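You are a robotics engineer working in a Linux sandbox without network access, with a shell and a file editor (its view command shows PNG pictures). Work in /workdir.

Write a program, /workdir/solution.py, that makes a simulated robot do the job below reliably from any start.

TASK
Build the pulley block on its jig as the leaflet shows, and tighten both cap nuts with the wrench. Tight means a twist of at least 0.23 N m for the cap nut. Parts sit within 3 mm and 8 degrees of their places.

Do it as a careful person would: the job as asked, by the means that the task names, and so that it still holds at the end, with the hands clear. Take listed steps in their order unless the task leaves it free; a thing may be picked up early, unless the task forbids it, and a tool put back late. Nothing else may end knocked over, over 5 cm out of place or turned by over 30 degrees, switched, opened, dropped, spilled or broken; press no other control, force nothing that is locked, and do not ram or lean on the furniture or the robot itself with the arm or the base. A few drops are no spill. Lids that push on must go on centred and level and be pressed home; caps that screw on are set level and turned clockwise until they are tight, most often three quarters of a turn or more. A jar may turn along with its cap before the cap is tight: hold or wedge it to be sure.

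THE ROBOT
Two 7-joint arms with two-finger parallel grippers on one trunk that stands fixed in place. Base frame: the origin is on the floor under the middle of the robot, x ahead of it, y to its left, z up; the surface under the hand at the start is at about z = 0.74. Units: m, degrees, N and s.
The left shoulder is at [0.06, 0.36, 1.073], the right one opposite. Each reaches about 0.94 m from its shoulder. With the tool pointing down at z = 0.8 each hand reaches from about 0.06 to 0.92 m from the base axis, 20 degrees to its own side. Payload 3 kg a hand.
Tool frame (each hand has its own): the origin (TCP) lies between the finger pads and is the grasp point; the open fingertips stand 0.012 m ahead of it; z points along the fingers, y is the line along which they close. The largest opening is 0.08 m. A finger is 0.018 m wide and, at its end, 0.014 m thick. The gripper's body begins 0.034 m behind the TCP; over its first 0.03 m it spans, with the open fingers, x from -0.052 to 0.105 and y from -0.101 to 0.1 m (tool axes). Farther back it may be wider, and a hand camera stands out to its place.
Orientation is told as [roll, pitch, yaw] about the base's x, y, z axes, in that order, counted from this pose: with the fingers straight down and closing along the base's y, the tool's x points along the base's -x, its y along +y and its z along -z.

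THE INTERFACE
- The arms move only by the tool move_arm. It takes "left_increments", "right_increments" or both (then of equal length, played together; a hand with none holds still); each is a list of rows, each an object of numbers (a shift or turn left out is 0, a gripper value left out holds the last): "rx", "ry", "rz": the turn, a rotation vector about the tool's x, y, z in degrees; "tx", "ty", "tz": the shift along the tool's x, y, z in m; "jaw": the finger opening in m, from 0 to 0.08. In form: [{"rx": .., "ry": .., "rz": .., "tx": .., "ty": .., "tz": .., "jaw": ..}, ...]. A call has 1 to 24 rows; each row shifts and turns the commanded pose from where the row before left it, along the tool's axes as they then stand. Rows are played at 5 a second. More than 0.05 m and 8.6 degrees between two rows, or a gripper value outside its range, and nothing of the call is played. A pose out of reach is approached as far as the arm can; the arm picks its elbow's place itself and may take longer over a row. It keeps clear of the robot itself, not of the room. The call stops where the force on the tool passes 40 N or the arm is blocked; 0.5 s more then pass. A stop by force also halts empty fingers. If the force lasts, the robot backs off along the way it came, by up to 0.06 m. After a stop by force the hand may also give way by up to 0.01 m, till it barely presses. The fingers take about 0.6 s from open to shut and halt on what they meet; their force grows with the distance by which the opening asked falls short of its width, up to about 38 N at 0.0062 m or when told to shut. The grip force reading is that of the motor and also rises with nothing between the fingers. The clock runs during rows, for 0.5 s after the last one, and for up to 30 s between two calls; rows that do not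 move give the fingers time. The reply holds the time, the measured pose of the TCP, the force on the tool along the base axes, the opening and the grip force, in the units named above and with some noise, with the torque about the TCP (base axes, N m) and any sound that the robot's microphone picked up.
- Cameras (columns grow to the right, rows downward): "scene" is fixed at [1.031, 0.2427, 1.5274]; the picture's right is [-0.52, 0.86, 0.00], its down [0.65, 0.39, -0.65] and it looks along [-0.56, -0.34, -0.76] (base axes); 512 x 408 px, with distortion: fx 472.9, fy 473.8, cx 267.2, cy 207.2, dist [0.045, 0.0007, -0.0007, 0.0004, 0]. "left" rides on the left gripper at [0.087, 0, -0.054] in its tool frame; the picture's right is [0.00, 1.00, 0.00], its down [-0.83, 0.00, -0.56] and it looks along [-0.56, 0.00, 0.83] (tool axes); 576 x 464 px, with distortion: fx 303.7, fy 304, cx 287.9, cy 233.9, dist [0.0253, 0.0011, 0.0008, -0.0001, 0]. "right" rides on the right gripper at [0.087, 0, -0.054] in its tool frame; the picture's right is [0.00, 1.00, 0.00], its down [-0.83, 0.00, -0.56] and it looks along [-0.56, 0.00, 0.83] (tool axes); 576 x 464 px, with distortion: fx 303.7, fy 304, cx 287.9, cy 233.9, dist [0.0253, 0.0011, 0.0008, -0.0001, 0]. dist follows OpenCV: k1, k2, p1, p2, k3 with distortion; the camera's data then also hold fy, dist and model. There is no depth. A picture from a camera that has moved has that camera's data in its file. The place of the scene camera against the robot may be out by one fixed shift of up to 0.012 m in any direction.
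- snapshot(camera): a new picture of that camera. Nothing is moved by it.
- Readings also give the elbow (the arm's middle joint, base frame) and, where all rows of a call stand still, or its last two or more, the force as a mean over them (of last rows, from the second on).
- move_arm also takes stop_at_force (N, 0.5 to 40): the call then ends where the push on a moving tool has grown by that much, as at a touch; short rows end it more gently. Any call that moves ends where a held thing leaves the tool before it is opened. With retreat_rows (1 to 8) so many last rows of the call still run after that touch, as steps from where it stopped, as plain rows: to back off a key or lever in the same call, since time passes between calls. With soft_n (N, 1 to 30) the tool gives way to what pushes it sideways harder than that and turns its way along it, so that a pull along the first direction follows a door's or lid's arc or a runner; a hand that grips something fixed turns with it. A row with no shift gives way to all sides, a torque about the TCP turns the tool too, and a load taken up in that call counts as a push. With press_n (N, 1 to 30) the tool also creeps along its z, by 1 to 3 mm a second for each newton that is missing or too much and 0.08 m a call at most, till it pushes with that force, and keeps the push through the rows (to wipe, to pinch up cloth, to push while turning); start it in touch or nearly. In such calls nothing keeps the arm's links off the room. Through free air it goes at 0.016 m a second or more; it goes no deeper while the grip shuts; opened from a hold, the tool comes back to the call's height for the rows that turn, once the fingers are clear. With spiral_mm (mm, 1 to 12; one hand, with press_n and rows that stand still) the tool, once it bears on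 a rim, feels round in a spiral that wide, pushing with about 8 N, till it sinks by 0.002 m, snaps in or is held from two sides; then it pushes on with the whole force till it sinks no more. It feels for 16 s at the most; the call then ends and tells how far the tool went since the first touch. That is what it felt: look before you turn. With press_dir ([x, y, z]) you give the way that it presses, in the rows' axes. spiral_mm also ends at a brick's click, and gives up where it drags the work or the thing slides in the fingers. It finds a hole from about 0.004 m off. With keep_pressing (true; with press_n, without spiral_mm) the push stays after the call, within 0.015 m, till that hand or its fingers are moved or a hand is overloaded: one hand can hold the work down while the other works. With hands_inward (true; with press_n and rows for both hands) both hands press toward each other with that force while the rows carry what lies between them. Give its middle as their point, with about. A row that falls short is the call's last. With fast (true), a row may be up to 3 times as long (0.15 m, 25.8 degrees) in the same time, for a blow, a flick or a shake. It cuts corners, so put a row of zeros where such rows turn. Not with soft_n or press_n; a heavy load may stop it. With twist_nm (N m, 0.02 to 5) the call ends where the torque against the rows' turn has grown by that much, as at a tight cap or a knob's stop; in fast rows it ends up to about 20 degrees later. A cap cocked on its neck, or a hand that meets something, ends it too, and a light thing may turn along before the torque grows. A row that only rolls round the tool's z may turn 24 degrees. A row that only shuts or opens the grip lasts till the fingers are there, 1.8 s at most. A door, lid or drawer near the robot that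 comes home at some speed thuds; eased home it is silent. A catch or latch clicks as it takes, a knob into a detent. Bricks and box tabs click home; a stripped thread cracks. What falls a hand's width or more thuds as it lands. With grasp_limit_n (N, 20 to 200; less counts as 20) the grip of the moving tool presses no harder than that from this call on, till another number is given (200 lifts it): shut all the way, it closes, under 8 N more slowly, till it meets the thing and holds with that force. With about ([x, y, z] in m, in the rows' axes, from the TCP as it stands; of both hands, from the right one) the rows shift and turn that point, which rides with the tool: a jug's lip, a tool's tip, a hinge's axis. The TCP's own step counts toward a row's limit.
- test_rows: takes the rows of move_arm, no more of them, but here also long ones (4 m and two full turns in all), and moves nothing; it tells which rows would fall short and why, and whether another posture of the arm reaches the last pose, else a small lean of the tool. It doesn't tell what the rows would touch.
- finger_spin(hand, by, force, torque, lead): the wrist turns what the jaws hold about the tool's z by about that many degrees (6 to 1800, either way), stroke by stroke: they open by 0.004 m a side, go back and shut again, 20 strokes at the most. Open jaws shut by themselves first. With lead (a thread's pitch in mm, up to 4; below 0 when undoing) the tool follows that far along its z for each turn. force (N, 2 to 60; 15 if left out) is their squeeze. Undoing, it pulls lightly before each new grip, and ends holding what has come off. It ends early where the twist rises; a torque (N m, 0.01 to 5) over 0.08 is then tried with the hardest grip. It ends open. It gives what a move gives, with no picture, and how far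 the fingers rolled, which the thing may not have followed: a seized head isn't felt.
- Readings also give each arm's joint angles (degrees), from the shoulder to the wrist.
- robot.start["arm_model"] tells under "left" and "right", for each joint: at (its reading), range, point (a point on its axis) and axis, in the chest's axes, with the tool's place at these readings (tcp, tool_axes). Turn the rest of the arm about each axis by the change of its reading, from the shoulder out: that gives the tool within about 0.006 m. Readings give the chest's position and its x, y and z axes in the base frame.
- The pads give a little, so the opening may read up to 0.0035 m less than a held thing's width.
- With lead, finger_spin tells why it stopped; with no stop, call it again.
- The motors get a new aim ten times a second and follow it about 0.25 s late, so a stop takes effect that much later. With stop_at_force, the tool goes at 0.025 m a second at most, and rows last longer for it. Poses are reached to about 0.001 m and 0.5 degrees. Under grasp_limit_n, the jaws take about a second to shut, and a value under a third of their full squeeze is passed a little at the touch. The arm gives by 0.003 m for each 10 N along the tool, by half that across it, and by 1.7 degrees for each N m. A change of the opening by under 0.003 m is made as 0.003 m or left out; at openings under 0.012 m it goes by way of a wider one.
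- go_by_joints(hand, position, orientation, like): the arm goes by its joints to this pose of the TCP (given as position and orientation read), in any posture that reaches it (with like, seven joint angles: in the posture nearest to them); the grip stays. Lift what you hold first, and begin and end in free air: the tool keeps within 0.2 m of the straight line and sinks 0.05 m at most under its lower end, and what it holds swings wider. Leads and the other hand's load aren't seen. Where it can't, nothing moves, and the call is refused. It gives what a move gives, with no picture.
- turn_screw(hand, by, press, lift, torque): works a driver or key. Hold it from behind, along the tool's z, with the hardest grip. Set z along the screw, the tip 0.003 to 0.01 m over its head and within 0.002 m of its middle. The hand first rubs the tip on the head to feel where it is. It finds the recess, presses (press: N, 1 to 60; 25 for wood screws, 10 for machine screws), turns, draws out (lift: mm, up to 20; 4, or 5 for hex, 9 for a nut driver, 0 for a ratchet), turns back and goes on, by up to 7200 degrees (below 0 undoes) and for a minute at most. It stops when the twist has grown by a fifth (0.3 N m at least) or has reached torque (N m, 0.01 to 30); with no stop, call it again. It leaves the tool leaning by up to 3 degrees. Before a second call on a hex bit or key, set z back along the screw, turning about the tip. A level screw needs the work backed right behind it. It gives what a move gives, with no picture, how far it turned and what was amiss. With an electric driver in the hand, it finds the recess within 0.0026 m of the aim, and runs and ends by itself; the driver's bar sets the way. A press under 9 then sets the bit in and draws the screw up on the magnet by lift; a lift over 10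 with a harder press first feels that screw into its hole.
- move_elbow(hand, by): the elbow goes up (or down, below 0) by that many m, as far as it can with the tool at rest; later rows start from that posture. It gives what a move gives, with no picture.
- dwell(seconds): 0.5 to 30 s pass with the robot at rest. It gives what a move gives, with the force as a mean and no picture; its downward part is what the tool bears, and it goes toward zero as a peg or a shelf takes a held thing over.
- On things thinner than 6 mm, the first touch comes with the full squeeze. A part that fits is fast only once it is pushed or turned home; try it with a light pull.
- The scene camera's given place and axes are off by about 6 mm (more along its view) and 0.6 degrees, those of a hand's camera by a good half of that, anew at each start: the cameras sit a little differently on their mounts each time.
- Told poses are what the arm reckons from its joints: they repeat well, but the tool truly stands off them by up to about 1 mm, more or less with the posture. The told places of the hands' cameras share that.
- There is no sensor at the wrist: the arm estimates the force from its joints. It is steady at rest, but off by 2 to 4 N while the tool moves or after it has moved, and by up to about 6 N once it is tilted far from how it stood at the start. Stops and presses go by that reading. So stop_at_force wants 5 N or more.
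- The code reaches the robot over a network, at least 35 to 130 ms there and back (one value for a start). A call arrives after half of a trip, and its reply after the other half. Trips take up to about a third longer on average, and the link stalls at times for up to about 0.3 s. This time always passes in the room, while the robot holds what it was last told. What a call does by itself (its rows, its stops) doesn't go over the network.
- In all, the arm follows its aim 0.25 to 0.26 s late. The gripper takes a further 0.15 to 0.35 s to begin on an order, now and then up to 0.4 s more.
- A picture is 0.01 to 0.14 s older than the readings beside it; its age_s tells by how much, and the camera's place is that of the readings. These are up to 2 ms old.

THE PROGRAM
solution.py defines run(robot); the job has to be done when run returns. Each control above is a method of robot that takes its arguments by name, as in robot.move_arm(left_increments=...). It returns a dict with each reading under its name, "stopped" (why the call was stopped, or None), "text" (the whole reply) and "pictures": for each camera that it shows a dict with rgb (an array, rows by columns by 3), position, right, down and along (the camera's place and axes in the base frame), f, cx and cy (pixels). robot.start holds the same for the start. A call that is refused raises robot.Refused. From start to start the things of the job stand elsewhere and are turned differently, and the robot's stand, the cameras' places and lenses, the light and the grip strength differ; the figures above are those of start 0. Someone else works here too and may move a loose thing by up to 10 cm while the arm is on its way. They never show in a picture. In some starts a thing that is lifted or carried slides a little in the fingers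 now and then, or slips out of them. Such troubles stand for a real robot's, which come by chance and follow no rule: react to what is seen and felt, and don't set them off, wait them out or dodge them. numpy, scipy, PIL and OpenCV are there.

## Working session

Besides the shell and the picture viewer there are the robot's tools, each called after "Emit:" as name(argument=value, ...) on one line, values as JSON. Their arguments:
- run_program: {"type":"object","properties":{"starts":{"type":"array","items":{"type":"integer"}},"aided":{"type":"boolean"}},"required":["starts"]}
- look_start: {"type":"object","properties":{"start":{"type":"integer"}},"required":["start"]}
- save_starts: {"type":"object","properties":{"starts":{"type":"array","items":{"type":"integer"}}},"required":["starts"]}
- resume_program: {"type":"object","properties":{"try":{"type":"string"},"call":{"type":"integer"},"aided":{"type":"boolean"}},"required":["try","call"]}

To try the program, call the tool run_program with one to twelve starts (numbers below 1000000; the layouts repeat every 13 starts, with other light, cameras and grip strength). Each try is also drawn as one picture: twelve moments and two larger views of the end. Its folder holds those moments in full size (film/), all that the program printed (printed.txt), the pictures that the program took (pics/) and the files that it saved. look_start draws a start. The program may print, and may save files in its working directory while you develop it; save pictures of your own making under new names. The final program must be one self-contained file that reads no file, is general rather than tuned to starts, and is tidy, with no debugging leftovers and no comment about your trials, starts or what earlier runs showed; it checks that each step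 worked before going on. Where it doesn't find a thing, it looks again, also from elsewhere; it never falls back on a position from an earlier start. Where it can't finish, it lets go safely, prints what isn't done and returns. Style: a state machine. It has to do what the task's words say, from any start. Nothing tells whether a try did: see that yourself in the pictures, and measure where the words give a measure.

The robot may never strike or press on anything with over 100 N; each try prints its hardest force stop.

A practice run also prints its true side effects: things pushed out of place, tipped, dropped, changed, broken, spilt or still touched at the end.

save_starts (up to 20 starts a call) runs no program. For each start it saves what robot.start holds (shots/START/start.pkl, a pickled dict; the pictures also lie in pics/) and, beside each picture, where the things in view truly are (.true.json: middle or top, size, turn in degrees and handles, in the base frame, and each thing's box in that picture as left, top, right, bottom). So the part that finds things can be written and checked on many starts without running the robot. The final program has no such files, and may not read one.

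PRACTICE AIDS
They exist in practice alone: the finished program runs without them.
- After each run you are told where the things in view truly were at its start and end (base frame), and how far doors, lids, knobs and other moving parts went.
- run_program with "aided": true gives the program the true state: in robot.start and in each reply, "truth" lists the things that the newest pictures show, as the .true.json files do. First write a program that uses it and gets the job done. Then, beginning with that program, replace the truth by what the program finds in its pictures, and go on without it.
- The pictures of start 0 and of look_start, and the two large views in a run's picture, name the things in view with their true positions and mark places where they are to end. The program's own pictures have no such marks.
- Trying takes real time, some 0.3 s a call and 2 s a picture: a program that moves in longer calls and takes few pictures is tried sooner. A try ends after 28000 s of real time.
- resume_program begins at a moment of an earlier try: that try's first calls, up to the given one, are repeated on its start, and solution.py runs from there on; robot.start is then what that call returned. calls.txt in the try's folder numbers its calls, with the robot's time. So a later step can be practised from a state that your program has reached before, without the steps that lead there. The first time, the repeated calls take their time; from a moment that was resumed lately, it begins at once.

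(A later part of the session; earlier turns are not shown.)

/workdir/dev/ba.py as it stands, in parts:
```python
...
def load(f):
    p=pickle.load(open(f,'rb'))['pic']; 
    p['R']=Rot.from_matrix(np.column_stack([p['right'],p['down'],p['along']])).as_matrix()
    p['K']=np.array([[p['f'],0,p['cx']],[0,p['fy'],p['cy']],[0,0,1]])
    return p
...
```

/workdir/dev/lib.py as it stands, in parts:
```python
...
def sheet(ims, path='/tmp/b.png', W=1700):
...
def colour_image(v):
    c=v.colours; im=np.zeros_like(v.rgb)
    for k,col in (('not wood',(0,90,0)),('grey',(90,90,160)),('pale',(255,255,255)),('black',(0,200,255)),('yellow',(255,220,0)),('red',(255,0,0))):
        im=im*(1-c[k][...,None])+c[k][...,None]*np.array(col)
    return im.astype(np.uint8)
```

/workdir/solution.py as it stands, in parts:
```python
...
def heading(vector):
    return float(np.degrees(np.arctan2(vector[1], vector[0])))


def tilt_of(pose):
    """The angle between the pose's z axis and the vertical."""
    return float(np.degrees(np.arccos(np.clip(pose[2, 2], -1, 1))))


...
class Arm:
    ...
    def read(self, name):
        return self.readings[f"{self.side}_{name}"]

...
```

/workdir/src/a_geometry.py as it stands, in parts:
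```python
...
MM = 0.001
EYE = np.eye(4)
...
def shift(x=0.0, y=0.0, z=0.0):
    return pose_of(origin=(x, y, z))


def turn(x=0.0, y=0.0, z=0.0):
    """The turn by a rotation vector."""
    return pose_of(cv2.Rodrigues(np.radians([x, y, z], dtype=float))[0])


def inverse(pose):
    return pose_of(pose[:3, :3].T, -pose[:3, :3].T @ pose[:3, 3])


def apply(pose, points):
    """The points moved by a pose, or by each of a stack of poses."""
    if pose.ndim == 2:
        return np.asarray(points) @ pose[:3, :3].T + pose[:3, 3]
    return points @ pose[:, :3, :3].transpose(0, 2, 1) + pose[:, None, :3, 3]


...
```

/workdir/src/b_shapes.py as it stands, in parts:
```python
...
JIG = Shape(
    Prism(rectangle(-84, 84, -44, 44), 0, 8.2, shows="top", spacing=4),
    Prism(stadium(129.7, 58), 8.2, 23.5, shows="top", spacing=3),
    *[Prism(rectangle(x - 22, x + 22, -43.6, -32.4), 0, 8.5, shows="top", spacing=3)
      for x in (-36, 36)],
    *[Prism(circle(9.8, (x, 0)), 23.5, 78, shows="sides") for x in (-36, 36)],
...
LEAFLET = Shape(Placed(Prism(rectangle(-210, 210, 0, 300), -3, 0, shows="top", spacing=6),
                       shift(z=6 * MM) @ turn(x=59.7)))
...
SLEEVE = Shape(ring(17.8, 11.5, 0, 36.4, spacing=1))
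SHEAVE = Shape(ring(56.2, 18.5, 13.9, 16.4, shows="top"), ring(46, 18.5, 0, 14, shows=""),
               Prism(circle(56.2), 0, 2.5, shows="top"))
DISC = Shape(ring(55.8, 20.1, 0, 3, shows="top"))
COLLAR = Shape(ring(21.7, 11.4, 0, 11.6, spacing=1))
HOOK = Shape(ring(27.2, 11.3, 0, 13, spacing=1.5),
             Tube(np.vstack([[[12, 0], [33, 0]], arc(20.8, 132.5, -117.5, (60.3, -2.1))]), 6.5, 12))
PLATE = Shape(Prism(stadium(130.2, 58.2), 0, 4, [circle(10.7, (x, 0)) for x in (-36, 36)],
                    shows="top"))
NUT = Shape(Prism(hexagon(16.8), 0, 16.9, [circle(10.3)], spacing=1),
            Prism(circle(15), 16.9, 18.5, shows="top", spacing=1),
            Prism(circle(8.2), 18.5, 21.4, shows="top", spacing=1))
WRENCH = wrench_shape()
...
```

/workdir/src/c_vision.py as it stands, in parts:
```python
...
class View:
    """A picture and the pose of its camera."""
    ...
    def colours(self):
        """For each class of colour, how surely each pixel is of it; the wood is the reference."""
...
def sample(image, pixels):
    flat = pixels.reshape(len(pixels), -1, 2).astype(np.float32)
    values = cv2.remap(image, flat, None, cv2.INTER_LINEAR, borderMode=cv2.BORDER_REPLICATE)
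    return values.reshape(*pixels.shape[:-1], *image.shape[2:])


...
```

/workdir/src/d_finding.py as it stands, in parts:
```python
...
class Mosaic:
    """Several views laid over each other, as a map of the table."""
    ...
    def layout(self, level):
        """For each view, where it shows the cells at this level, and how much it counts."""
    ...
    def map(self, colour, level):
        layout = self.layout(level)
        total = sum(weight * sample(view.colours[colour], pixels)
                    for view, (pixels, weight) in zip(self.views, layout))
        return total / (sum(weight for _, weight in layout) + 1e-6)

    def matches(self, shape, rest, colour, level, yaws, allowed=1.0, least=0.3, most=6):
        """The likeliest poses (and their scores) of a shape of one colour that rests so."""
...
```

```bash
cd /workdir; cat runs/013_start11/log.txt; tail -12 runs/013_start11/calls.txt | cut -c1-300; cat runs/013_start2/log.txt | head -12
```

```text
(779.6 -98.3 0.0 y-89.8 t0.0) (902.0 -186.0 0.0 y-85.8 t0.0)
left (772.2 -65.1 136.7 y102.5 t165.0) 0.7507
[35.8, 65.6, -15.1, 47.2, 28.8, 60.5, -59.5] [0.333, 0.1901, 1.131]
left (750.9 -80.1 136.7 y147.5 t165.0) 0.875
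[50.1, 60.5, -29.0, 63.2, 32.5, 48.3, -13.8] [0.2901, 0.1471, 1.1659]
left (746.4 -105.7 136.7 y-167.5 t165.0) 1.0007
[54.0, 70.4, -39.6, 47.6, 29.3, 60.3, 40.6] [0.2902, 0.133, 1.119]
left (781.8 -46.9 129.5 y-92.5 t150.0) 2.2004
[37.1, 67.7, -27.4, 49.1, 60.1, 64.9, 89.3] [0.338, 0.197, 1.125]
cal [ 0.1856  2.4657  4.6677 -0.1012  0.3533  0.3436] (779.7 -110.4 0.0 y-89.9 t0.0) 0.7631
right (775.0 -108.1 141.9 y154.1 t180.0) 0.0
[15.1, 50.8, 6.6, 69.3, -5.9, 60.4, 48.0] [0.344, -0.2739, 1.2091]
right (774.8 -112.1 141.9 y-160.9 t180.0) 0.125
[9.9, 51.1, 13.8, 70.0, -12.3, 60.5, 5.6] [0.3481, -0.2901, 1.2089]
right (778.7 -115.5 141.9 y-100.9 t180.0) 0.125
[3.9, 53.4, 23.0, 68.4, -20.8, 62.3, -50.9] [0.356, -0.308, 1.2009]
right (782.6 -114.7 141.9 y-55.9 t180.0) 0.0
[0.3, 55.8, 29.4, 66.6, -26.9, 64.0, -93.7] [0.3619, -0.3178, 1.1909]
cal [-2.0833 -2.916  -2.3883  0.2636  0.2401 -0.1461] (780.7 -111.0 0.0 y-89.9 t0.0) 0.808
right (765.5 -410.2 186.9 y-169.2 t165.0) 0.125
[-8.9, 47.8, 9.1, 65.7, -9.9, 81.6, -10.1] [0.3469, -0.392, 1.2252]
right (764.8 -229.2 186.9 y-154.6 t165.0) 0.125
[4.0, 50.7, 12.7, 61.3, -12.9, 83.7, -9.0] [0.353, -0.3212, 1.2111]
right (726.1 -78.7 181.7 y-141.2 t180.0) 0.875
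[3.5, 42.8, 25.8, 81.8, -19.8, 60.0, -5.7] [0.3271, -0.3079, 1.2539]
right (702.5 60.3 164.1 y-130.1 t165.0) 1.625
[-12.6, 55.5, 52.9, 81.2, -41.8, 58.9, 1.5] [0.3561, -0.359, 1.2109]
right (592.5 132.3 186.9 y-122.3 t165.0) 0.125
[-12.7, 55.5, 52.9, 81.2, -41.8, 58.9, 1.5] [0.3561, -0.359, 1.2109]
right (593.6 -48.3 186.9 y-134.8 t165.0) 0.125
[-11.1, 34.5, 27.0, 109.1, -13.4, 36.6, -10.1] [0.3021, -0.3693, 1.2919]
right (594.7 -229.3 186.9 y-151.4 t165.0) 0.125
[-24.9, 34.1, 23.1, 119.3, -2.8, 29.3, -18.9] [0.2911, -0.4319, 1.2919]
right (595.5 -410.6 186.9 y-170.5 t165.0) 0.125
47 84.3 s move_arm
48 85.4 s dwell
49 85.4 s snapshot
50 88.7 s move_arm
51 90.1 s move_elbow
52 91.2 s dwell
53 91.2 s snapshot
54 94.5 s move_arm
55 95.4 s move_elbow
56 96.5 s dwell
57 96.6 s snapshot
58 98.7 s move_arm
(651.5 -60.5 0.0 y179.6 t0.0) (518.0 -204.0 0.0 y-174.4 t0.0)
left (650.6 -55.4 141.9 y99.6 t180.0) 0.0
[28.3, 43.3, 8.7, 83.0, -7.4, 54.3, -41.4] [0.2969, 0.2181, 1.2468]
left (647.3 -57.5 141.9 y144.6 t180.0) 0.125
[35.9, 42.6, -0.7, 83.9, 0.7, 53.5, -0.4] [0.2829, 0.1998, 1.25]
left (646.8 -62.7 141.9 y-155.4 t180.0) 0.125
[44.0, 43.7, -10.7, 82.7, 9.3, 54.6, 55.1] [0.2699, 0.179, 1.2449]
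left (648.5 -64.7 141.9 y-125.4 t180.0) 0.4779
[47.9, 44.8, -15.8, 81.8, 13.4, 55.2, 83.3] [0.2641, 0.168, 1.2412]
cal [2.3631 2.6057 3.9874 0.9625 0.167  0.1588] (634.3 -38.2 0.0 y1.0 t0.0) 0.3113
right (629.3 -36.8 141.9 y164.3 t180.0) 0.0
[20.3, 31.9, 10.3, 103.2, -7.9, 45.5, 50.4] [0.2759, -0.264, 1.2979]
```

View /workdir/runs/013_start11/film.png

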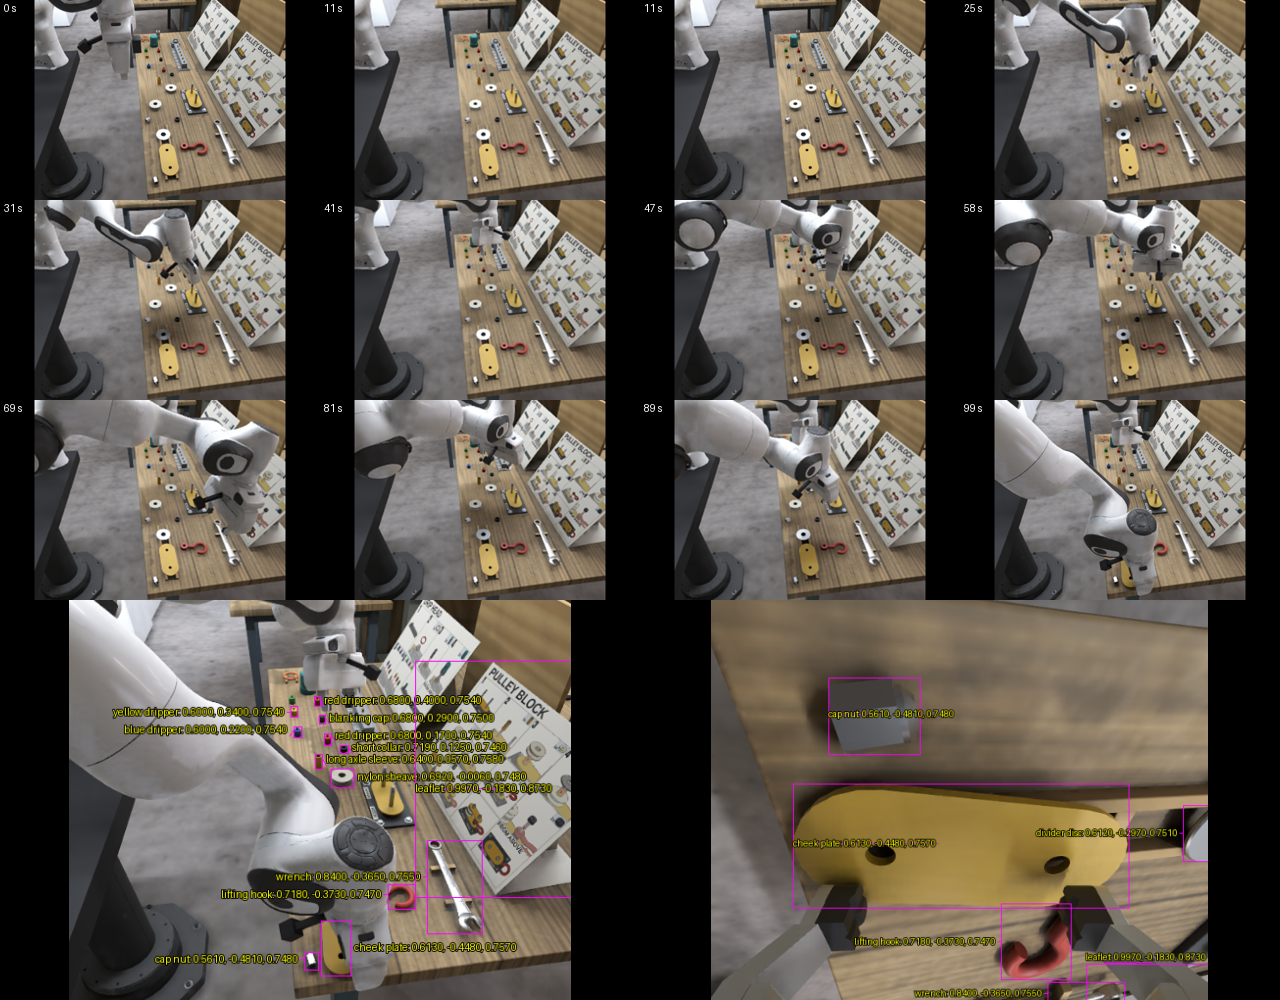

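```bash
cd /workdir; sed -n 36,52p runs/013_start11/calls.txt; cat dev/mk.sh; cat dev/base2.py | head -40
```

```text
36 69.9 s snapshot
37 73.1 s move_arm
38 74.2 s dwell
39 74.3 s snapshot
40 77.7 s move_arm
41 78.8 s dwell
42 78.8 s snapshot
43 81.2 s move_arm
44 82.1 s move_elbow
45 83.2 s dwell
46 83.2 s snapshot
47 84.3 s move_arm
48 85.4 s dwell
49 85.4 s snapshot
50 88.7 s move_arm
51 90.1 s move_elbow
52 91.2 s dwell
#!/bin/bash
cd /workdir; cat src/a_geometry.py dev/base2.py dev/$1.py > solution.py
import pickle, time
DOWN = pose_of(np.diag([-1., 1., -1.]))
def TP(x,y,z,yaw=0,tilt=0): return shift(x,y,z)@turn(z=yaw)@DOWN@turn(y=tilt)
class Bot:
    def __init__(s, robot):
        s.r = robot; s.last = robot.start; s.cmd={h:s.pose(h) for h in ('left','right')}; s.out=open('log.txt','w'); s.k=0
    def log(s,*a): print(*a,file=s.out,flush=True)
    def pose(s, h):
        return pose_of(Rotation.from_euler('xyz',s.last[h+'_orientation'],degrees=True).as_matrix()@DOWN[:3,:3], s.last[h+'_position'])
    def rows(s, h, T, step=0.045, ang=8.0):
        A=s.cmd[h]; d=step_between(A,T)
        n = int(max(1, np.ceil(np.linalg.norm(d[:3])/step), np.ceil(np.linalg.norm(d[3:])/ang)))
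        P=[nudged(A,d*i/n) for i in range(n+1)]
        return [dict(zip(('tx','ty','tz','rx','ry','rz'),map(float,step_between(a,b)))) for a,b in zip(P,P[1:])]
    def call(s, name, **kw):
        s.last = getattr(s.r, name)(**kw)
        return s.last
    def note(s,h,tag):
        l=s.last; s.log(tag,'t',l['time_s'],l[h+'_position'],l[h+'_orientation'],'F',l[h+'_wrist_force'],'T',l[h+'_ft_torque'],'w',l[h+'_width'],l[h+'_grasp_force'],'STOP '+str(l['stopped']) if l['stopped'] else '', [x for x in l['text'].split('\n') if not x.startswith(('left','right','chest','time_s'))])
    def move(s, h, T, step=0.045, ang=8.0, jaw=None, still=2, **kw):
        rows = s.rows(h, T, step, ang)+[{} for _ in range(still)]
        if jaw is not None: rows[0]['jaw'] = jaw
        s.cmd[h]=T
        for i in range(0, len(rows), 24):
            s.call('move_arm', **{h+'_increments': rows[i:i+24]}, **kw)
            if s.last['stopped']: s.cmd[h]=s.pose(h); s.note(h,'stopped'); break
        return s.last
    def jaw(s,h,w,**kw):
        return s.call('move_arm',**{h+'_increments':[{'jaw':w},{},{}]},**kw)
    def snap(s, cam, name=None):
        name=name or 'p%02d'%s.k; s.k+=1
        r=s.r.snapshot(camera=cam); pic=r['pictures'][cam]
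        pickle.dump(dict(pic=pic, rd={k: v for k, v in s.last.items() if k != 'pictures'}, hand=cam, truth=r.get('truth')), open(name+'.pkl', 'wb'))
        s.truth=r.get('truth')
        return pic
```

```bash
cd /workdir; cat > dev/e11.py <<'EOF'
def run(robot):
    print({k:v for k,v in robot.start.items() if k not in ('pictures','arm_model','truth')})
EOF
cat src/[a-f]_*.py dev/e11.py > solution.py
python - <<'EOF'
exec(open('/workdir/dev/lib.py').read())
for n in range(9,16):
    d=pickle.load(open('/workdir/runs/013_start11/v%03d.pkl'%n,'rb')); print(n,d['tool'][:3,3],heading(d['tool'][:,0]),tilt_of(d['tool']))
EOF
```

```text
9 [ 0.7658 -0.4102  0.9273] -168.99155285920165 165.13552128960956
10 [ 0.7645 -0.2288  0.9272] -154.4879825407181 165.14128585154663
11 [ 0.7251 -0.0788  0.9217] -141.01554775779715 179.83612297743684
12 [ 0.7257 -0.0367  0.9145] -136.71776319001475 171.86793764613432
13 [ 0.7257 -0.0367  0.9145] -136.72197353442388 171.85417534996316
14 [ 0.6797 -0.1865  0.8576] -148.37737510439132 172.2088530813885
15 [ 0.6443 -0.3547  0.8003] -164.33032935338 168.6714488212426
```

Emit:
resume_program(try="013_start11", call=47)

```text
start 11: the program ran to its end; ended at 84 s after 0 calls; force stops 0; side effects: none; picture: runs/014_start11/film.png
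truly, at the start (base frame, m): long axle sleeve middle [0.64, 0.057, 0.758], turned 15.0 degrees; nylon sheave middle [0.692, -0.006, 0.748], turned -73.0 degrees; short collar middle [0.719, 0.125, 0.746], turned 142.0 degrees; nylon sheave middle [0.601, -0.116, 0.748], turned -148.0 degrees; short collar middle [0.684, -0.219, 0.746], turned 155.0 degrees; divider disc middle [0.612, -0.297, 0.751], turned -91.0 degrees; cheek plate middle [0.615, -0.41, 0.752], turned -90.0 degrees; lifting hook middle [0.718, -0.373, 0.747], turned -12.0 degrees; cap nut middle [0.56, -0.206, 0.748], turned 30.0 degrees; cap nut middle [0.561, -0.481, 0.748], turned 100.0 degrees; blue dripper middle [0.6, 0.22, 0.754], turned -90.0 degrees; red dripper middle [0.68, 0.17, 0.754], turned -90.0 degrees; yellow dripper middle [0.6, 0.34, 0.754], turned -90.0 degrees; blanking cap middle [0.68, 0.29, 0.75], turned -90.0 degrees
truly, at the end (base frame, m): long axle sleeve middle [0.64, 0.057, 0.758], turned 15.0 degrees; nylon sheave middle [0.692, -0.006, 0.748], turned -73.0 degrees; short collar middle [0.719, 0.125, 0.746], turned 142.0 degrees; nylon sheave middle [0.601, -0.116, 0.748], turned -148.0 degrees; short collar middle [0.684, -0.219, 0.746], turned 155.0 degrees; divider disc middle [0.612, -0.297, 0.751], turned -91.0 degrees; cheek plate middle [0.615, -0.41, 0.752], turned -90.0 degrees; lifting hook middle [0.718, -0.373, 0.747], turned -12.0 degrees; cap nut middle [0.56, -0.206, 0.748], turned 30.0 degrees; cap nut middle [0.561, -0.481, 0.748], turned 100.0 degrees; red dripper middle [0.68, 0.17, 0.754], turned -90.0 degrees; blue dripper middle [0.6, 0.22, 0.754], turned -90.0 degrees; blanking cap middle [0.68, 0.29, 0.75], turned -90.0 degrees;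 leaflet middle [0.997, -0.183, 0.873], turned -86.0 degrees; yellow dripper middle [0.6, 0.34, 0.754], turned -90.0 degrees; red dripper middle [0.68, 0.4, 0.754], turned -90.0 degrees
{'stopped': None, 'text': "time_s: 84.3\nleft_position: [0.689, 0.0654, 0.9196]\nleft_orientation: [19.3, 18.7, 137.1]\nleft_wrist_force: [-16.7, 31.7, -0.9]\nleft_ft_torque: [-1.77, -1.07, -1.48]\nleft_width: 0.0802\nleft_grasp_force: 0.0\nleft_joint angles: [70.8, 58.5, -69.2, 95.4, 84.9, 77.4, 113.4]\nleft_elbow: [0.2262, 0.1158, 1.2131]\nright_position: [0.7257, -0.0365, 0.9147]\nright_orientation: [4.0, -7.1, 43.2]\nright_wrist_force: [19.7, -30.7, -0.8]\nright_ft_torque: [1.8, 1.41, 0.54]\nright_width: 0.0802\nright_grasp_force: 0.0\nright_joint angles: [-12.6, 55.5, 52.9, 81.2, -41.8, 58.9, 1.5]\nright_elbow: [0.3562, -0.3589, 1.211]\nright hand out of reach, approached as far as the arm can: row 2 (row 2: the arm would meet the other arm; short by 0.008 m and 2.0 degrees)\nright joints allow a turn about the tool's z of: [0.0, -220.0]\nchest position: [-0.0, -0.0001, 1.0729]\nchest axes: [[1.0, 0.0, 0.0], [0.0, 1.0, 0.0], [0.0, 0.0, 1.0]]", 'time_s': 84.3, 'left_position': [0.689, 0.0654, 0.9196], 'left_orientation': [19.3, 18.7, 137.1], 'left_wrist_force': [-16.7, 31.7, -0.9], 'left_ft_torque': [-1.77, -1.07, -1.48], 'left_width': 0.0802, 'left_grasp_force': 0.0, 'left_joint angles': [70.8, 58.5, -69.2, 95.4, 84.9, 77.4, 113.4], 'left_elbow': [0.2262, 0.1158, 1.2131], 'right_position': [0.7257, -0.0365, 0.9147], 'right_orientation': [4.0, -7.1, 43.2], 'right_wrist_force': [19.7, -30.7, -0.8], 'right_ft_torque': [1.8, 1.41, 0.54], 'right_width': 0.0802, 'right_grasp_force': 0.0, 'right_joint angles': [-12.6, 55.5, 52.9, 81.2, -41.8, 58.9, 1.5], 'right_elbow': [0.3562, -0.3589, 1.211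], 'right hand out of reach, approached as far as the arm can': 'row 2 (row 2: the arm would meet the other arm; short by 0.008 m and 2.0 degrees)', "right joints allow a turn about the tool's z of": [0.0, -220.0], 'chest position': [-0.0, -0.0001, 1.0729], 'chest axes': [[1.0, 0.0, 0.0], [0.0, 1.0, 0.0], [0.0, 0.0, 1.0]]}
```

```bash
cd /workdir; python - <<'EOF'
exec(open('/workdir/dev/lib.py').read())
s=pickle.load(open('shots/11/start.pkl','rb'))
print([k for k in s if k not in('pictures',)])
for side in('left','right'):
    m=s['arm_model'][side]
    for k,v in m.items(): print(side,k,np.array(v).round(3).tolist())
EOF
grep -h -A0 "joints allow" -r runs/*/log.txt | head -3
```

```text
['stopped', 'text', 'time_s', 'left_position', 'left_orientation', 'left_wrist_force', 'left_ft_torque', 'left_width', 'left_grasp_force', 'left_joint angles', 'left_elbow', 'right_position', 'right_orientation', 'right_wrist_force', 'right_ft_torque', 'right_width', 'right_grasp_force', 'right_joint angles', 'right_elbow', 'chest position', 'chest axes', 'arm_model']
left at [30.75, -2.65, 4.3, 129.11, 0.24, 53.54, 34.82]
left range [[-164.0, 164.0], [-99.0, 99.0], [-164.0, 164.0], [6.0, 174.0], [-164.0, 164.0], [-33.0, 179.0], [-209.0, 119.0]]
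left point [[0.06, 0.36, 0.0], [0.06, 0.36, 0.0], [0.047, 0.368, 0.316], [0.115, 0.32, 0.32], [0.408, 0.115, 0.158], [0.408, 0.115, 0.158], [0.48, 0.065, 0.051]]
left axis [[0.0, 0.0, -1.0], [0.511, 0.859, 0.0], [0.04, -0.024, -0.999], [0.574, 0.819, 0.004], [-0.66, 0.46, 0.594], [0.572, 0.82, 0.0], [0.0, -0.0, 1.0]]Traceback (most recent call last):
  File "<stdin>", line 6, in <module>
numpy._core._exceptions._UFuncOutputCastingError: Cannot cast ufunc 'multiply' output from dtype('float64') to dtype('bool') with casting rule 'same_kind'
```

```bash
cd /workdir; python - <<'EOF'
exec(open('/workdir/dev/lib.py').read())
s=pickle.load(open('shots/11/start.pkl','rb'))
for side in('left','right'):
    m=s['arm_model'][side]
    for k,v in m.items(): print(side,k,v)
EOF
```

```text
left at [30.75, -2.65, 4.3, 129.11, 0.24, 53.54, 34.82]
left range [[-164.0, 164.0], [-99.0, 99.0], [-164.0, 164.0], [6.0, 174.0], [-164.0, 164.0], [-33.0, 179.0], [-209.0, 119.0]]
left point [[0.06, 0.36, 0.0], [0.06, 0.36, 0.0], [0.0474, 0.3675, 0.3157], [0.1149, 0.3201, 0.3195], [0.4082, 0.1151, 0.1576], [0.4082, 0.1151, 0.1576], [0.4804, 0.0648, 0.0506]]
left axis [[0.0, 0.0, -1.0], [0.5112, 0.8594, 0.0], [0.0398, -0.0237, -0.9989], [0.5742, 0.8187, 0.0035], [-0.6596, 0.4601, 0.5944], [0.5722, 0.8201, 0.0001], [0.0, -0.0002, 1.0]]
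left slides [False, False, False, False, False, False, False]
left tcp [0.4804, 0.0648, -0.0494]
left tool_axes [[-1.0, 0.0014, 0.0], [0.0014, 1.0, 0.0002], [0.0, 0.0002, -1.0]]
right at [2.94, -17.84, 4.39, 137.52, 1.46, 60.19, 6.39]
right range [[-164.0, 164.0], [-99.0, 99.0], [-164.0, 164.0], [6.0, 174.0], [-164.0, 164.0], [-33.0, 179.0], [-209.0, 119.0]]
right point [[0.06, -0.36, 0.0], [0.06, -0.36, 0.0], [-0.0367, -0.365, 0.3008], [0.0412, -0.3546, 0.326], [0.413, -0.311, 0.2073], [0.413, -0.311, 0.2073], [0.5006, -0.3013, 0.1004]]
right axis [[0.0, 0.0, 1.0], [-0.0514, 0.9987, 0.0], [-0.306, -0.0157, 0.9519], [-0.124, 0.992, -0.0235], [0.8631, 0.0962, -0.4957], [-0.1115, 0.9938, -0.0014], [0.0018, -0.0012, -1.0]]
right slides [False, False, False, False, False, False, False]
right tcp [0.5008, -0.3014, 0.0004]
right tool_axes [[-1.0, -0.0001, -0.0018], [-0.0001, 1.0, -0.0012], [0.0018, -0.0012, -1.0]]
```

```bash
cd /workdir; cat >> dev/lib.py <<'EOF'

def load_v(f):
    d=pickle.load(open(f,'rb')); p=dict(d['pic']); p['rgb']=cv2.imdecode(p.pop('png'),1)
    v=View(p,d['camera'],d['tool'],d['opening']); v.tag=d['tag']; v.truth=d['truth']; v.picture=p; return v
def survey_dir(s): return glob.glob('/workdir/runs/01[23]_start%d'%s)[0]
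def load_survey(s):
    d=survey_dir(s); V=[load_v(f) for f in sorted(glob.glob(d+'/v*.pkl'))]
    st=pickle.load(open(d+'/state.pkl','rb')) if s!=11 else dict(jig=shift(.7807,-.111,.74)@turn(z=-89.9),leaflet=shift(.902,-.186,.74)@turn(z=-85.8))
    return V,st
def truth_of(V):
    T={}
    for v in V:
        for t in v.truth or []: T[(t['name'],)+tuple(np.round(t.get('middle',t.get('top')),3))]=t
    return list(T.values())
def P6(T):
    return '(%.1f %.1f %.1f y%.1f t%.1f)' % (*(T[:3, 3] * 1000 - [0, 0, 740]), heading(T[:, 0]), tilt_of(T))
EOF
python - <<'EOF'
exec(open('/workdir/dev/lib.py').read())
V,st=load_survey(3)
print(V[9].truth[0])
ims=[]
for s in (1,3,4,9):
    V,st=load_survey(s); S=[v for v in V if v.tag=='survey']
    m=Mosaic(S); lay=m.layout(0.008)
    tot=sum(w[...,None]*sample(v.rgb,p) for v,(p,w) in zip(S,lay))/(sum(w for _,w in lay)[...,None]+1e-6)
    ims.append(tot.astype(np.uint8)[::-1][100:620,20:470])
sheet(ims,W=1800)
EOF
```

```text
{'name': 'long axle sleeve', 'centre': [0.722, 0.214, 0.758], 'size': [0.018, 0.017, 0.037], 'yaw': 71.0, 'tilt': 0, 'foot_top_z': [0.74, 0.777]}
```

View /tmp/b.png

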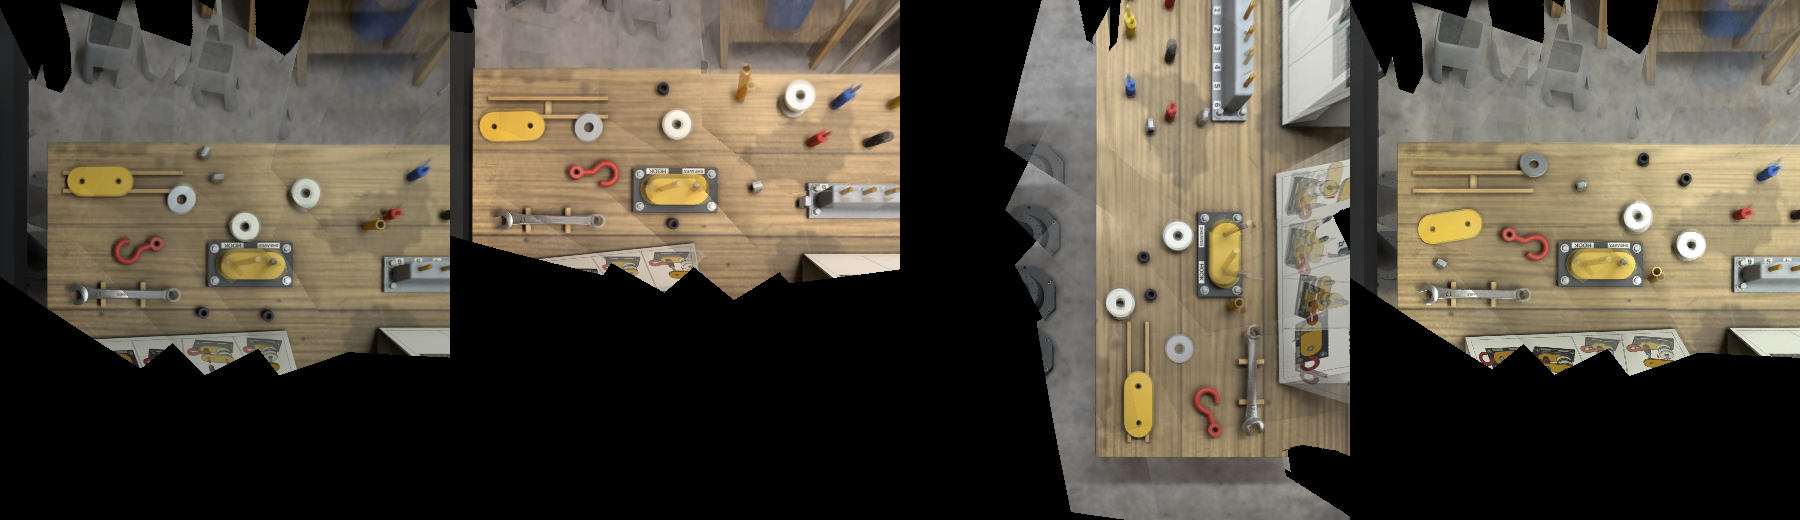

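```bash
cd /workdir; python - <<'EOF'
import re
p='dev/lib.py'; s=open(p).read()
s=s.replace("tuple(np.round(t.get('middle',t.get('top')),3))","tuple(np.round(t['centre'],3))")
open(p,'w').write(s)
EOF
cat > /tmp/t.py <<'EOF'
exec(open('/workdir/dev/lib.py').read())
def lying(radius,length): return shift(z=radius*MM)@turn(y=90)@shift(z=-length/2*MM)
K={'sleeve':(SLEEVE,'yellow',EYE,30,[0],'sleeve'),'sheave':(SHEAVE,'pale',EYE,16,[0],'sheave'),'disc':(DISC,'pale',shift(z=.005),8,[0],'disc'),
'collar':(COLLAR,'black',EYE,10,[0],'collar'),'hook':(HOOK,'red',EYE,7,range(0,360,8),'hook'),'plate':(PLATE,'yellow',shift(z=.005),8,range(0,180,6),'plate'),
'nut':(NUT,'grey',lying(8.4,21)@turn(z=90),10,range(0,180,45),'nut'),'wrench':(WRENCH,'grey',shift(z=.0149),15,range(0,360,3),'wrench')}
for s in range(13):
    if s==11: continue
    V,st=load_survey(s); S=[v for v in V if v.tag=='survey']; T=truth_of(S)
    jig=st['jig']; m=Mosaic(S,[(JIG,jig),(LEAFLET,st['leaflet'])])
    place=apply(inverse(jig),np.dstack([m.GRID,m.GRID[...,0]*0]))
    ok=(place[...,0]>-.4)&(place[...,0]<.45)&(place[...,1]>-.33)&(place[...,1]<.15)
    out=[]; t0=time.time()
    for name,(shape,col,rest,level,yaws,key) in K.items():
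        f=m.matches(shape,rest,col,level*MM,yaws,ok,least=0.1,most=6)
        o=[]
        for pose,sc in f:
            mid=apply(pose,np.mean(shape.bounds,0))
            d=min([np.linalg.norm(mid[:2]-t['centre'][:2]) for t in T if key in t['name']]+[9])
            o.append('%.2f%s'%(sc,'*%d'%(d*1e3) if d<.015 else ''))
        out.append(name+' '+' '.join(o[:4]))
    print(s,'%.1fs'%(time.time()-t0),' | '.join(out))
EOF
python /tmp/t.py
```

```text
0 3.4s sleeve 0.55*1 0.38 0.36 0.34 | sheave 0.89*1 0.87 0.82*1 0.53 | disc 0.95*2 0.90 0.78 0.39 | collar 0.71 0.51*1 0.34 0.32 | hook 0.81*1 0.39 0.39 0.38 | plate 0.95*0 0.31 0.29 | nut 0.82*4 0.79 0.78 0.76 | wrench 0.78*1 0.63*5 0.53 0.41
1 3.2s sleeve 0.74*4 0.42*11 0.36 0.36 | sheave 0.88*1 0.83*2 0.76 0.50 | disc 0.93*0 0.89 0.79 0.38 | collar 0.68 0.59 0.52 0.48*4 | hook 0.79*1 0.40 0.39 0.34 | plate 0.94*2 0.31 0.30 0.14 | nut 0.84 0.78 0.75*2 0.72*2 | wrench 0.87*1 0.68*3 0.50 0.49
2 3.0s sleeve 0.63*4 0.54 0.37 0.35 | sheave 0.89*2 0.87*1 0.64 0.58 | disc 0.87*2 0.82 0.74 0.45 | collar 0.59 0.55*2 0.53 0.51*4 | hook 0.88*1 0.39 0.39 0.22 | plate 0.95*2 0.30 0.29 0.19 | nut 0.91 0.86 0.82*2 0.78 | wrench 0.86*0 0.67*2 0.60 0.46
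3 3.0s sleeve 0.68 0.62*0 0.40 0.36 | sheave 0.87*2 0.85*0 0.79 0.54 | disc 0.93*2 0.84 0.75 0.45 | collar 0.64*1 0.63 0.63 0.61*2 | hook 0.84*2 0.39 0.39 0.39 | plate 0.89*2 0.28 0.27 0.17 | nut 0.71 0.66 0.64*1 0.61 | wrench 0.71*1 0.60*4 0.47 0.42
4 3.2s sleeve 0.65*2 0.50 0.36 0.36 | sheave 0.86*1 0.84*0 0.68 0.43 | disc 0.89*1 0.87 0.84 0.35 | collar 0.64 0.56*1 0.55 0.50 | hook 0.88*0 0.41 0.40 0.39 | plate 0.96*0 0.31 0.30 | nut 0.76 0.76 0.61*3 0.59*6 | wrench 0.67*1 0.54*4 0.42 0.40
5 3.4s sleeve 0.64*2 0.38 0.37 0.36 | sheave 0.87*1 0.80*0 0.64 0.55 | disc 0.94 0.90*2 0.75 0.45 | collar 0.71 0.61 0.39*5 0.38 | hook 0.86*1 0.39 0.39 0.37 | plate 0.95*1 0.32 0.31 | nut 0.86 0.81 0.70*2 0.67 | wrench 0.78*0 0.64 0.64*3 0.54
6 3.4s sleeve 0.69 0.59*13 0.36 0.34 | sheave 0.86*2 0.81*2 0.72 0.46 | disc 0.85*0 0.75 0.74 0.42 | collar 0.63 0.60 0.50 0.48*2 | hook 0.88*2 0.41 0.40 0.38 | plate 0.89*2 0.30 0.30 | nut 0.79 0.75 0.68*3 0.63 | wrench 0.75*1 0.61*4 0.58 0.42
7 3.4s sleeve 0.63*3 0.46 0.36 0.35 | sheave 0.86*0 0.82*2 0.76 0.53 | disc 0.91*1 0.83 0.76 0.44 | collar 0.69 0.66*0 0.59 0.39 | hook 0.78*2 0.40 0.39 0.39 | plate 0.93*2 0.30 0.29 0.14 | nut 0.76 0.74 0.69*2 0.65 | wrench 0.82*0 0.66*3 0.52 0.44
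8 3.5s sleeve 0.53*12 0.44*5 0.39 0.36 | sheave 0.85*2 0.69*3 0.69 0.48 | disc 0.90*3 0.82 0.76 0.36 | collar 0.71 0.61 0.43 0.41*3 | hook 0.79*2 0.39 0.38 0.38 | plate 0.94*2 0.31 0.30 | nut 0.79 0.75 0.74*0 0.72 | wrench 0.83*0 0.66*3 0.64 0.51
9 3.5s sleeve 0.63*5 0.39 0.37 0.33 | sheave 0.88*1 0.85*1 0.74 0.57 | disc 0.92 0.85*0 0.84 0.44 | collar 0.73*1 0.70 0.51*2 0.39 | hook 0.82*1 0.39 0.39 0.37 | plate 0.90*1 0.30 0.27 | nut 0.78 0.78 0.76 0.74 | wrench 0.78*2 0.62*5 0.57 0.49
10 3.6s sleeve 0.56*1 0.37 0.36*14 0.36 | sheave 0.86*1 0.81*1 0.80 0.42 | disc 0.90*0 0.81 0.80 0.34 | collar 0.62*1 0.61 0.54 0.52 | hook 0.86*2 0.38 0.38 0.38 | plate 0.91*0 0.30 0.27 | nut 0.83 0.79 0.73*5 0.65 | wrench 0.79*1 0.65*5 0.45 0.39
12 3.7s sleeve 0.71*1 0.67 0.37 0.33 | sheave 0.88 0.86*0 0.85*1 0.53 | disc 0.94*3 0.83 0.81 0.43 | collar 0.62 0.60 0.53*3 0.52 | hook 0.81*1 0.40 0.39 0.33 | plate 0.94*1 0.31 0.31 | nut 0.87 0.81 0.76*3 0.64 | wrench 0.81*0 0.65*5 0.51 0.50
```

```bash
cd /workdir; cat > /tmp/t.py <<'EOF'
exec(open('/workdir/dev/lib.py').read())
ims=[]
for s in (0,4,5,8):
    V,st=load_survey(s); S=[v for v in V if v.tag=='survey']
    jig=st['jig']; m=Mosaic(S,[(JIG,jig),(LEAFLET,st['leaflet'])]); lay=m.layout(0.01)
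    tot=sum(w[...,None]*sample(colour_image(v).astype(np.float32),p) for v,(p,w) in zip(S,lay))/(sum(w for _,w in lay)[...,None]+1e-6)
    im=tot.astype(np.uint8)[::-1]
    ims.append(im[200:520,40:470] if s!=4 else np.rot90(im[130:600,170:490]))
sheet([cv2.resize(i,None,fx=1.8,fy=1.8) for i in ims],W=1640)
EOF
python /tmp/t.py
```

```text
(no output)
```

View /tmp/b.png

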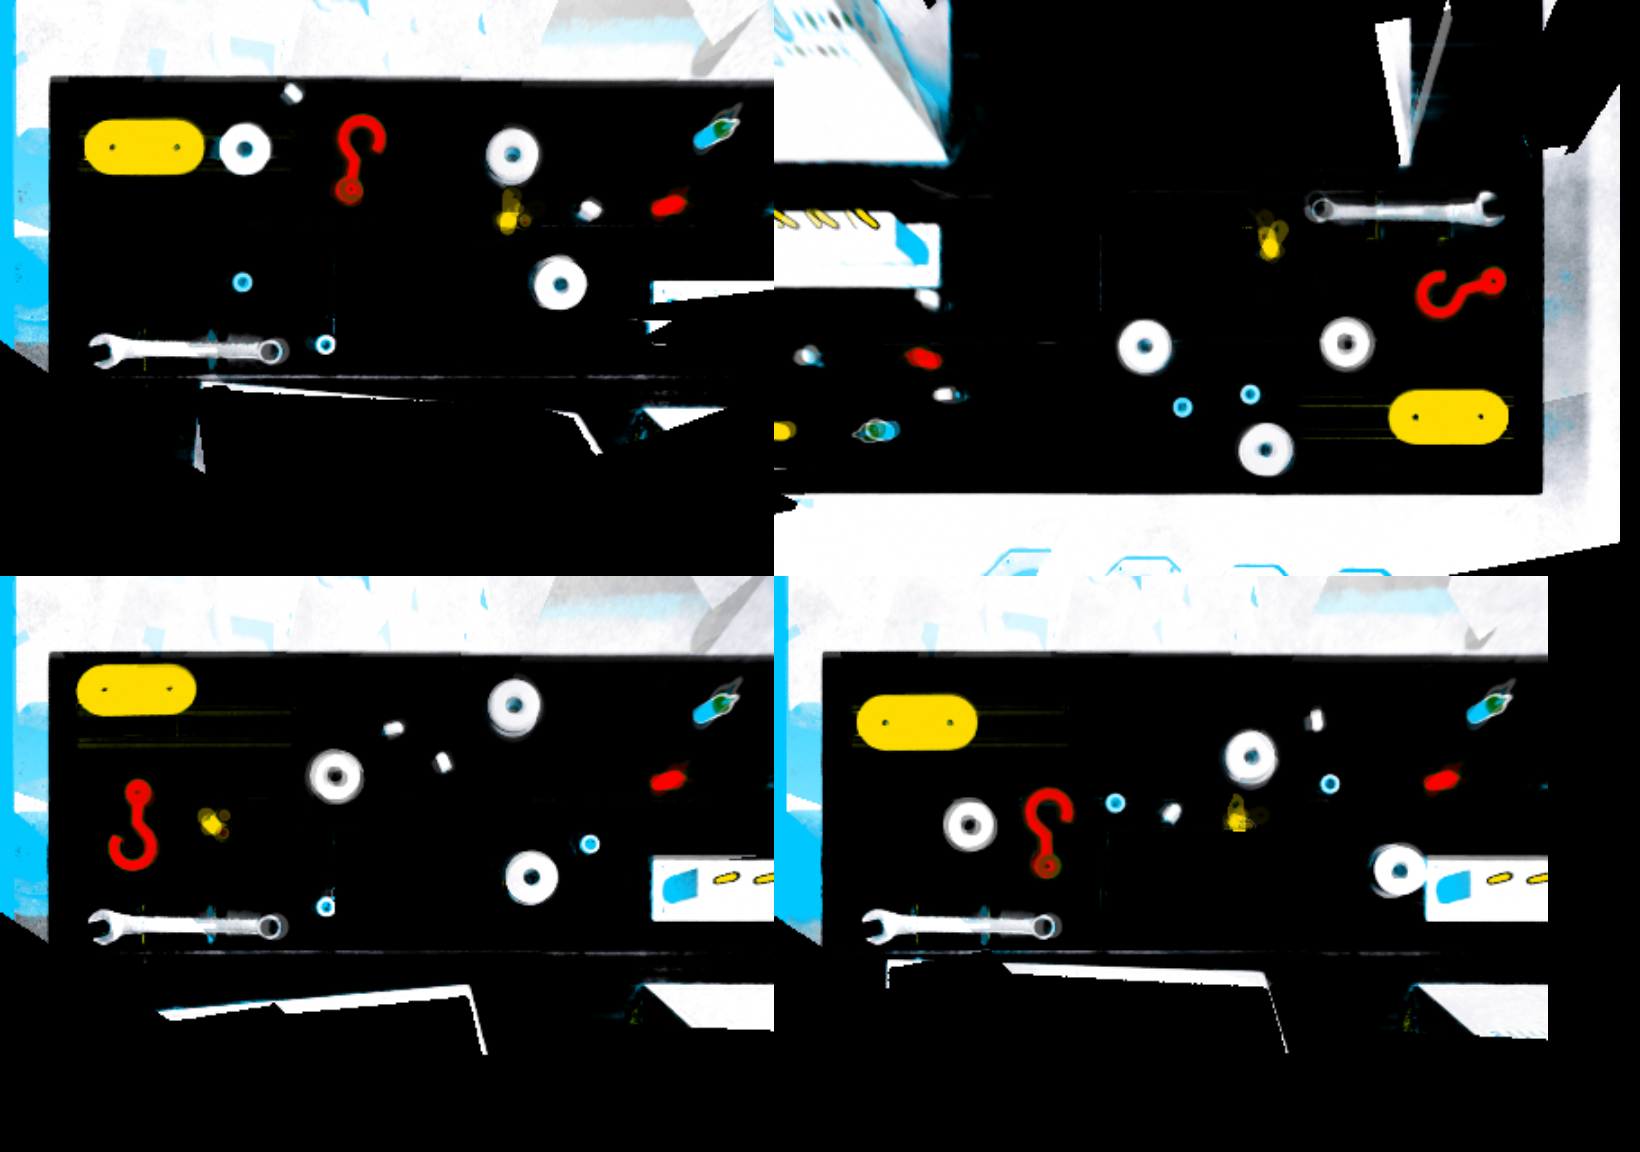

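```bash
cd /workdir; cat > /tmp/t.py <<'EOF'
exec(open('/workdir/dev/lib.py').read())
ims=[]
for s in (0,2,4,6,9,10):
    V,st=load_survey(s); S=[v for v in V if v.tag=='survey']
    jig=st['jig']; m=Mosaic(S,[(JIG,jig),(LEAFLET,st['leaflet'])])
    for v in S:
        g=np.log(v.smooth.sum(-1)+30); 
        wood=cv2.erode((v.colours['not wood']<.9).astype(np.uint8),np.ones((3,3)))
        v.colours['ridge']=(g-cv2.GaussianBlur(g*wood,(0,0),7)/(cv2.GaussianBlur(wood.astype(np.float32),(0,0),7)+1e-3))*wood
    im=(np.clip(m.map('ridge',0.01)*500+128,0,255)).astype(np.uint8)[::-1]
    im=im[150:480,40:470] if s!=4 else np.rot90(im[160:590,170:500])
    ims.append(np.dstack([im]*3))
sheet([cv2.resize(i,None,fx=1.25,fy=1.25) for i in ims],W=1620)
EOF
python /tmp/t.py
```

```text
(no output)
```

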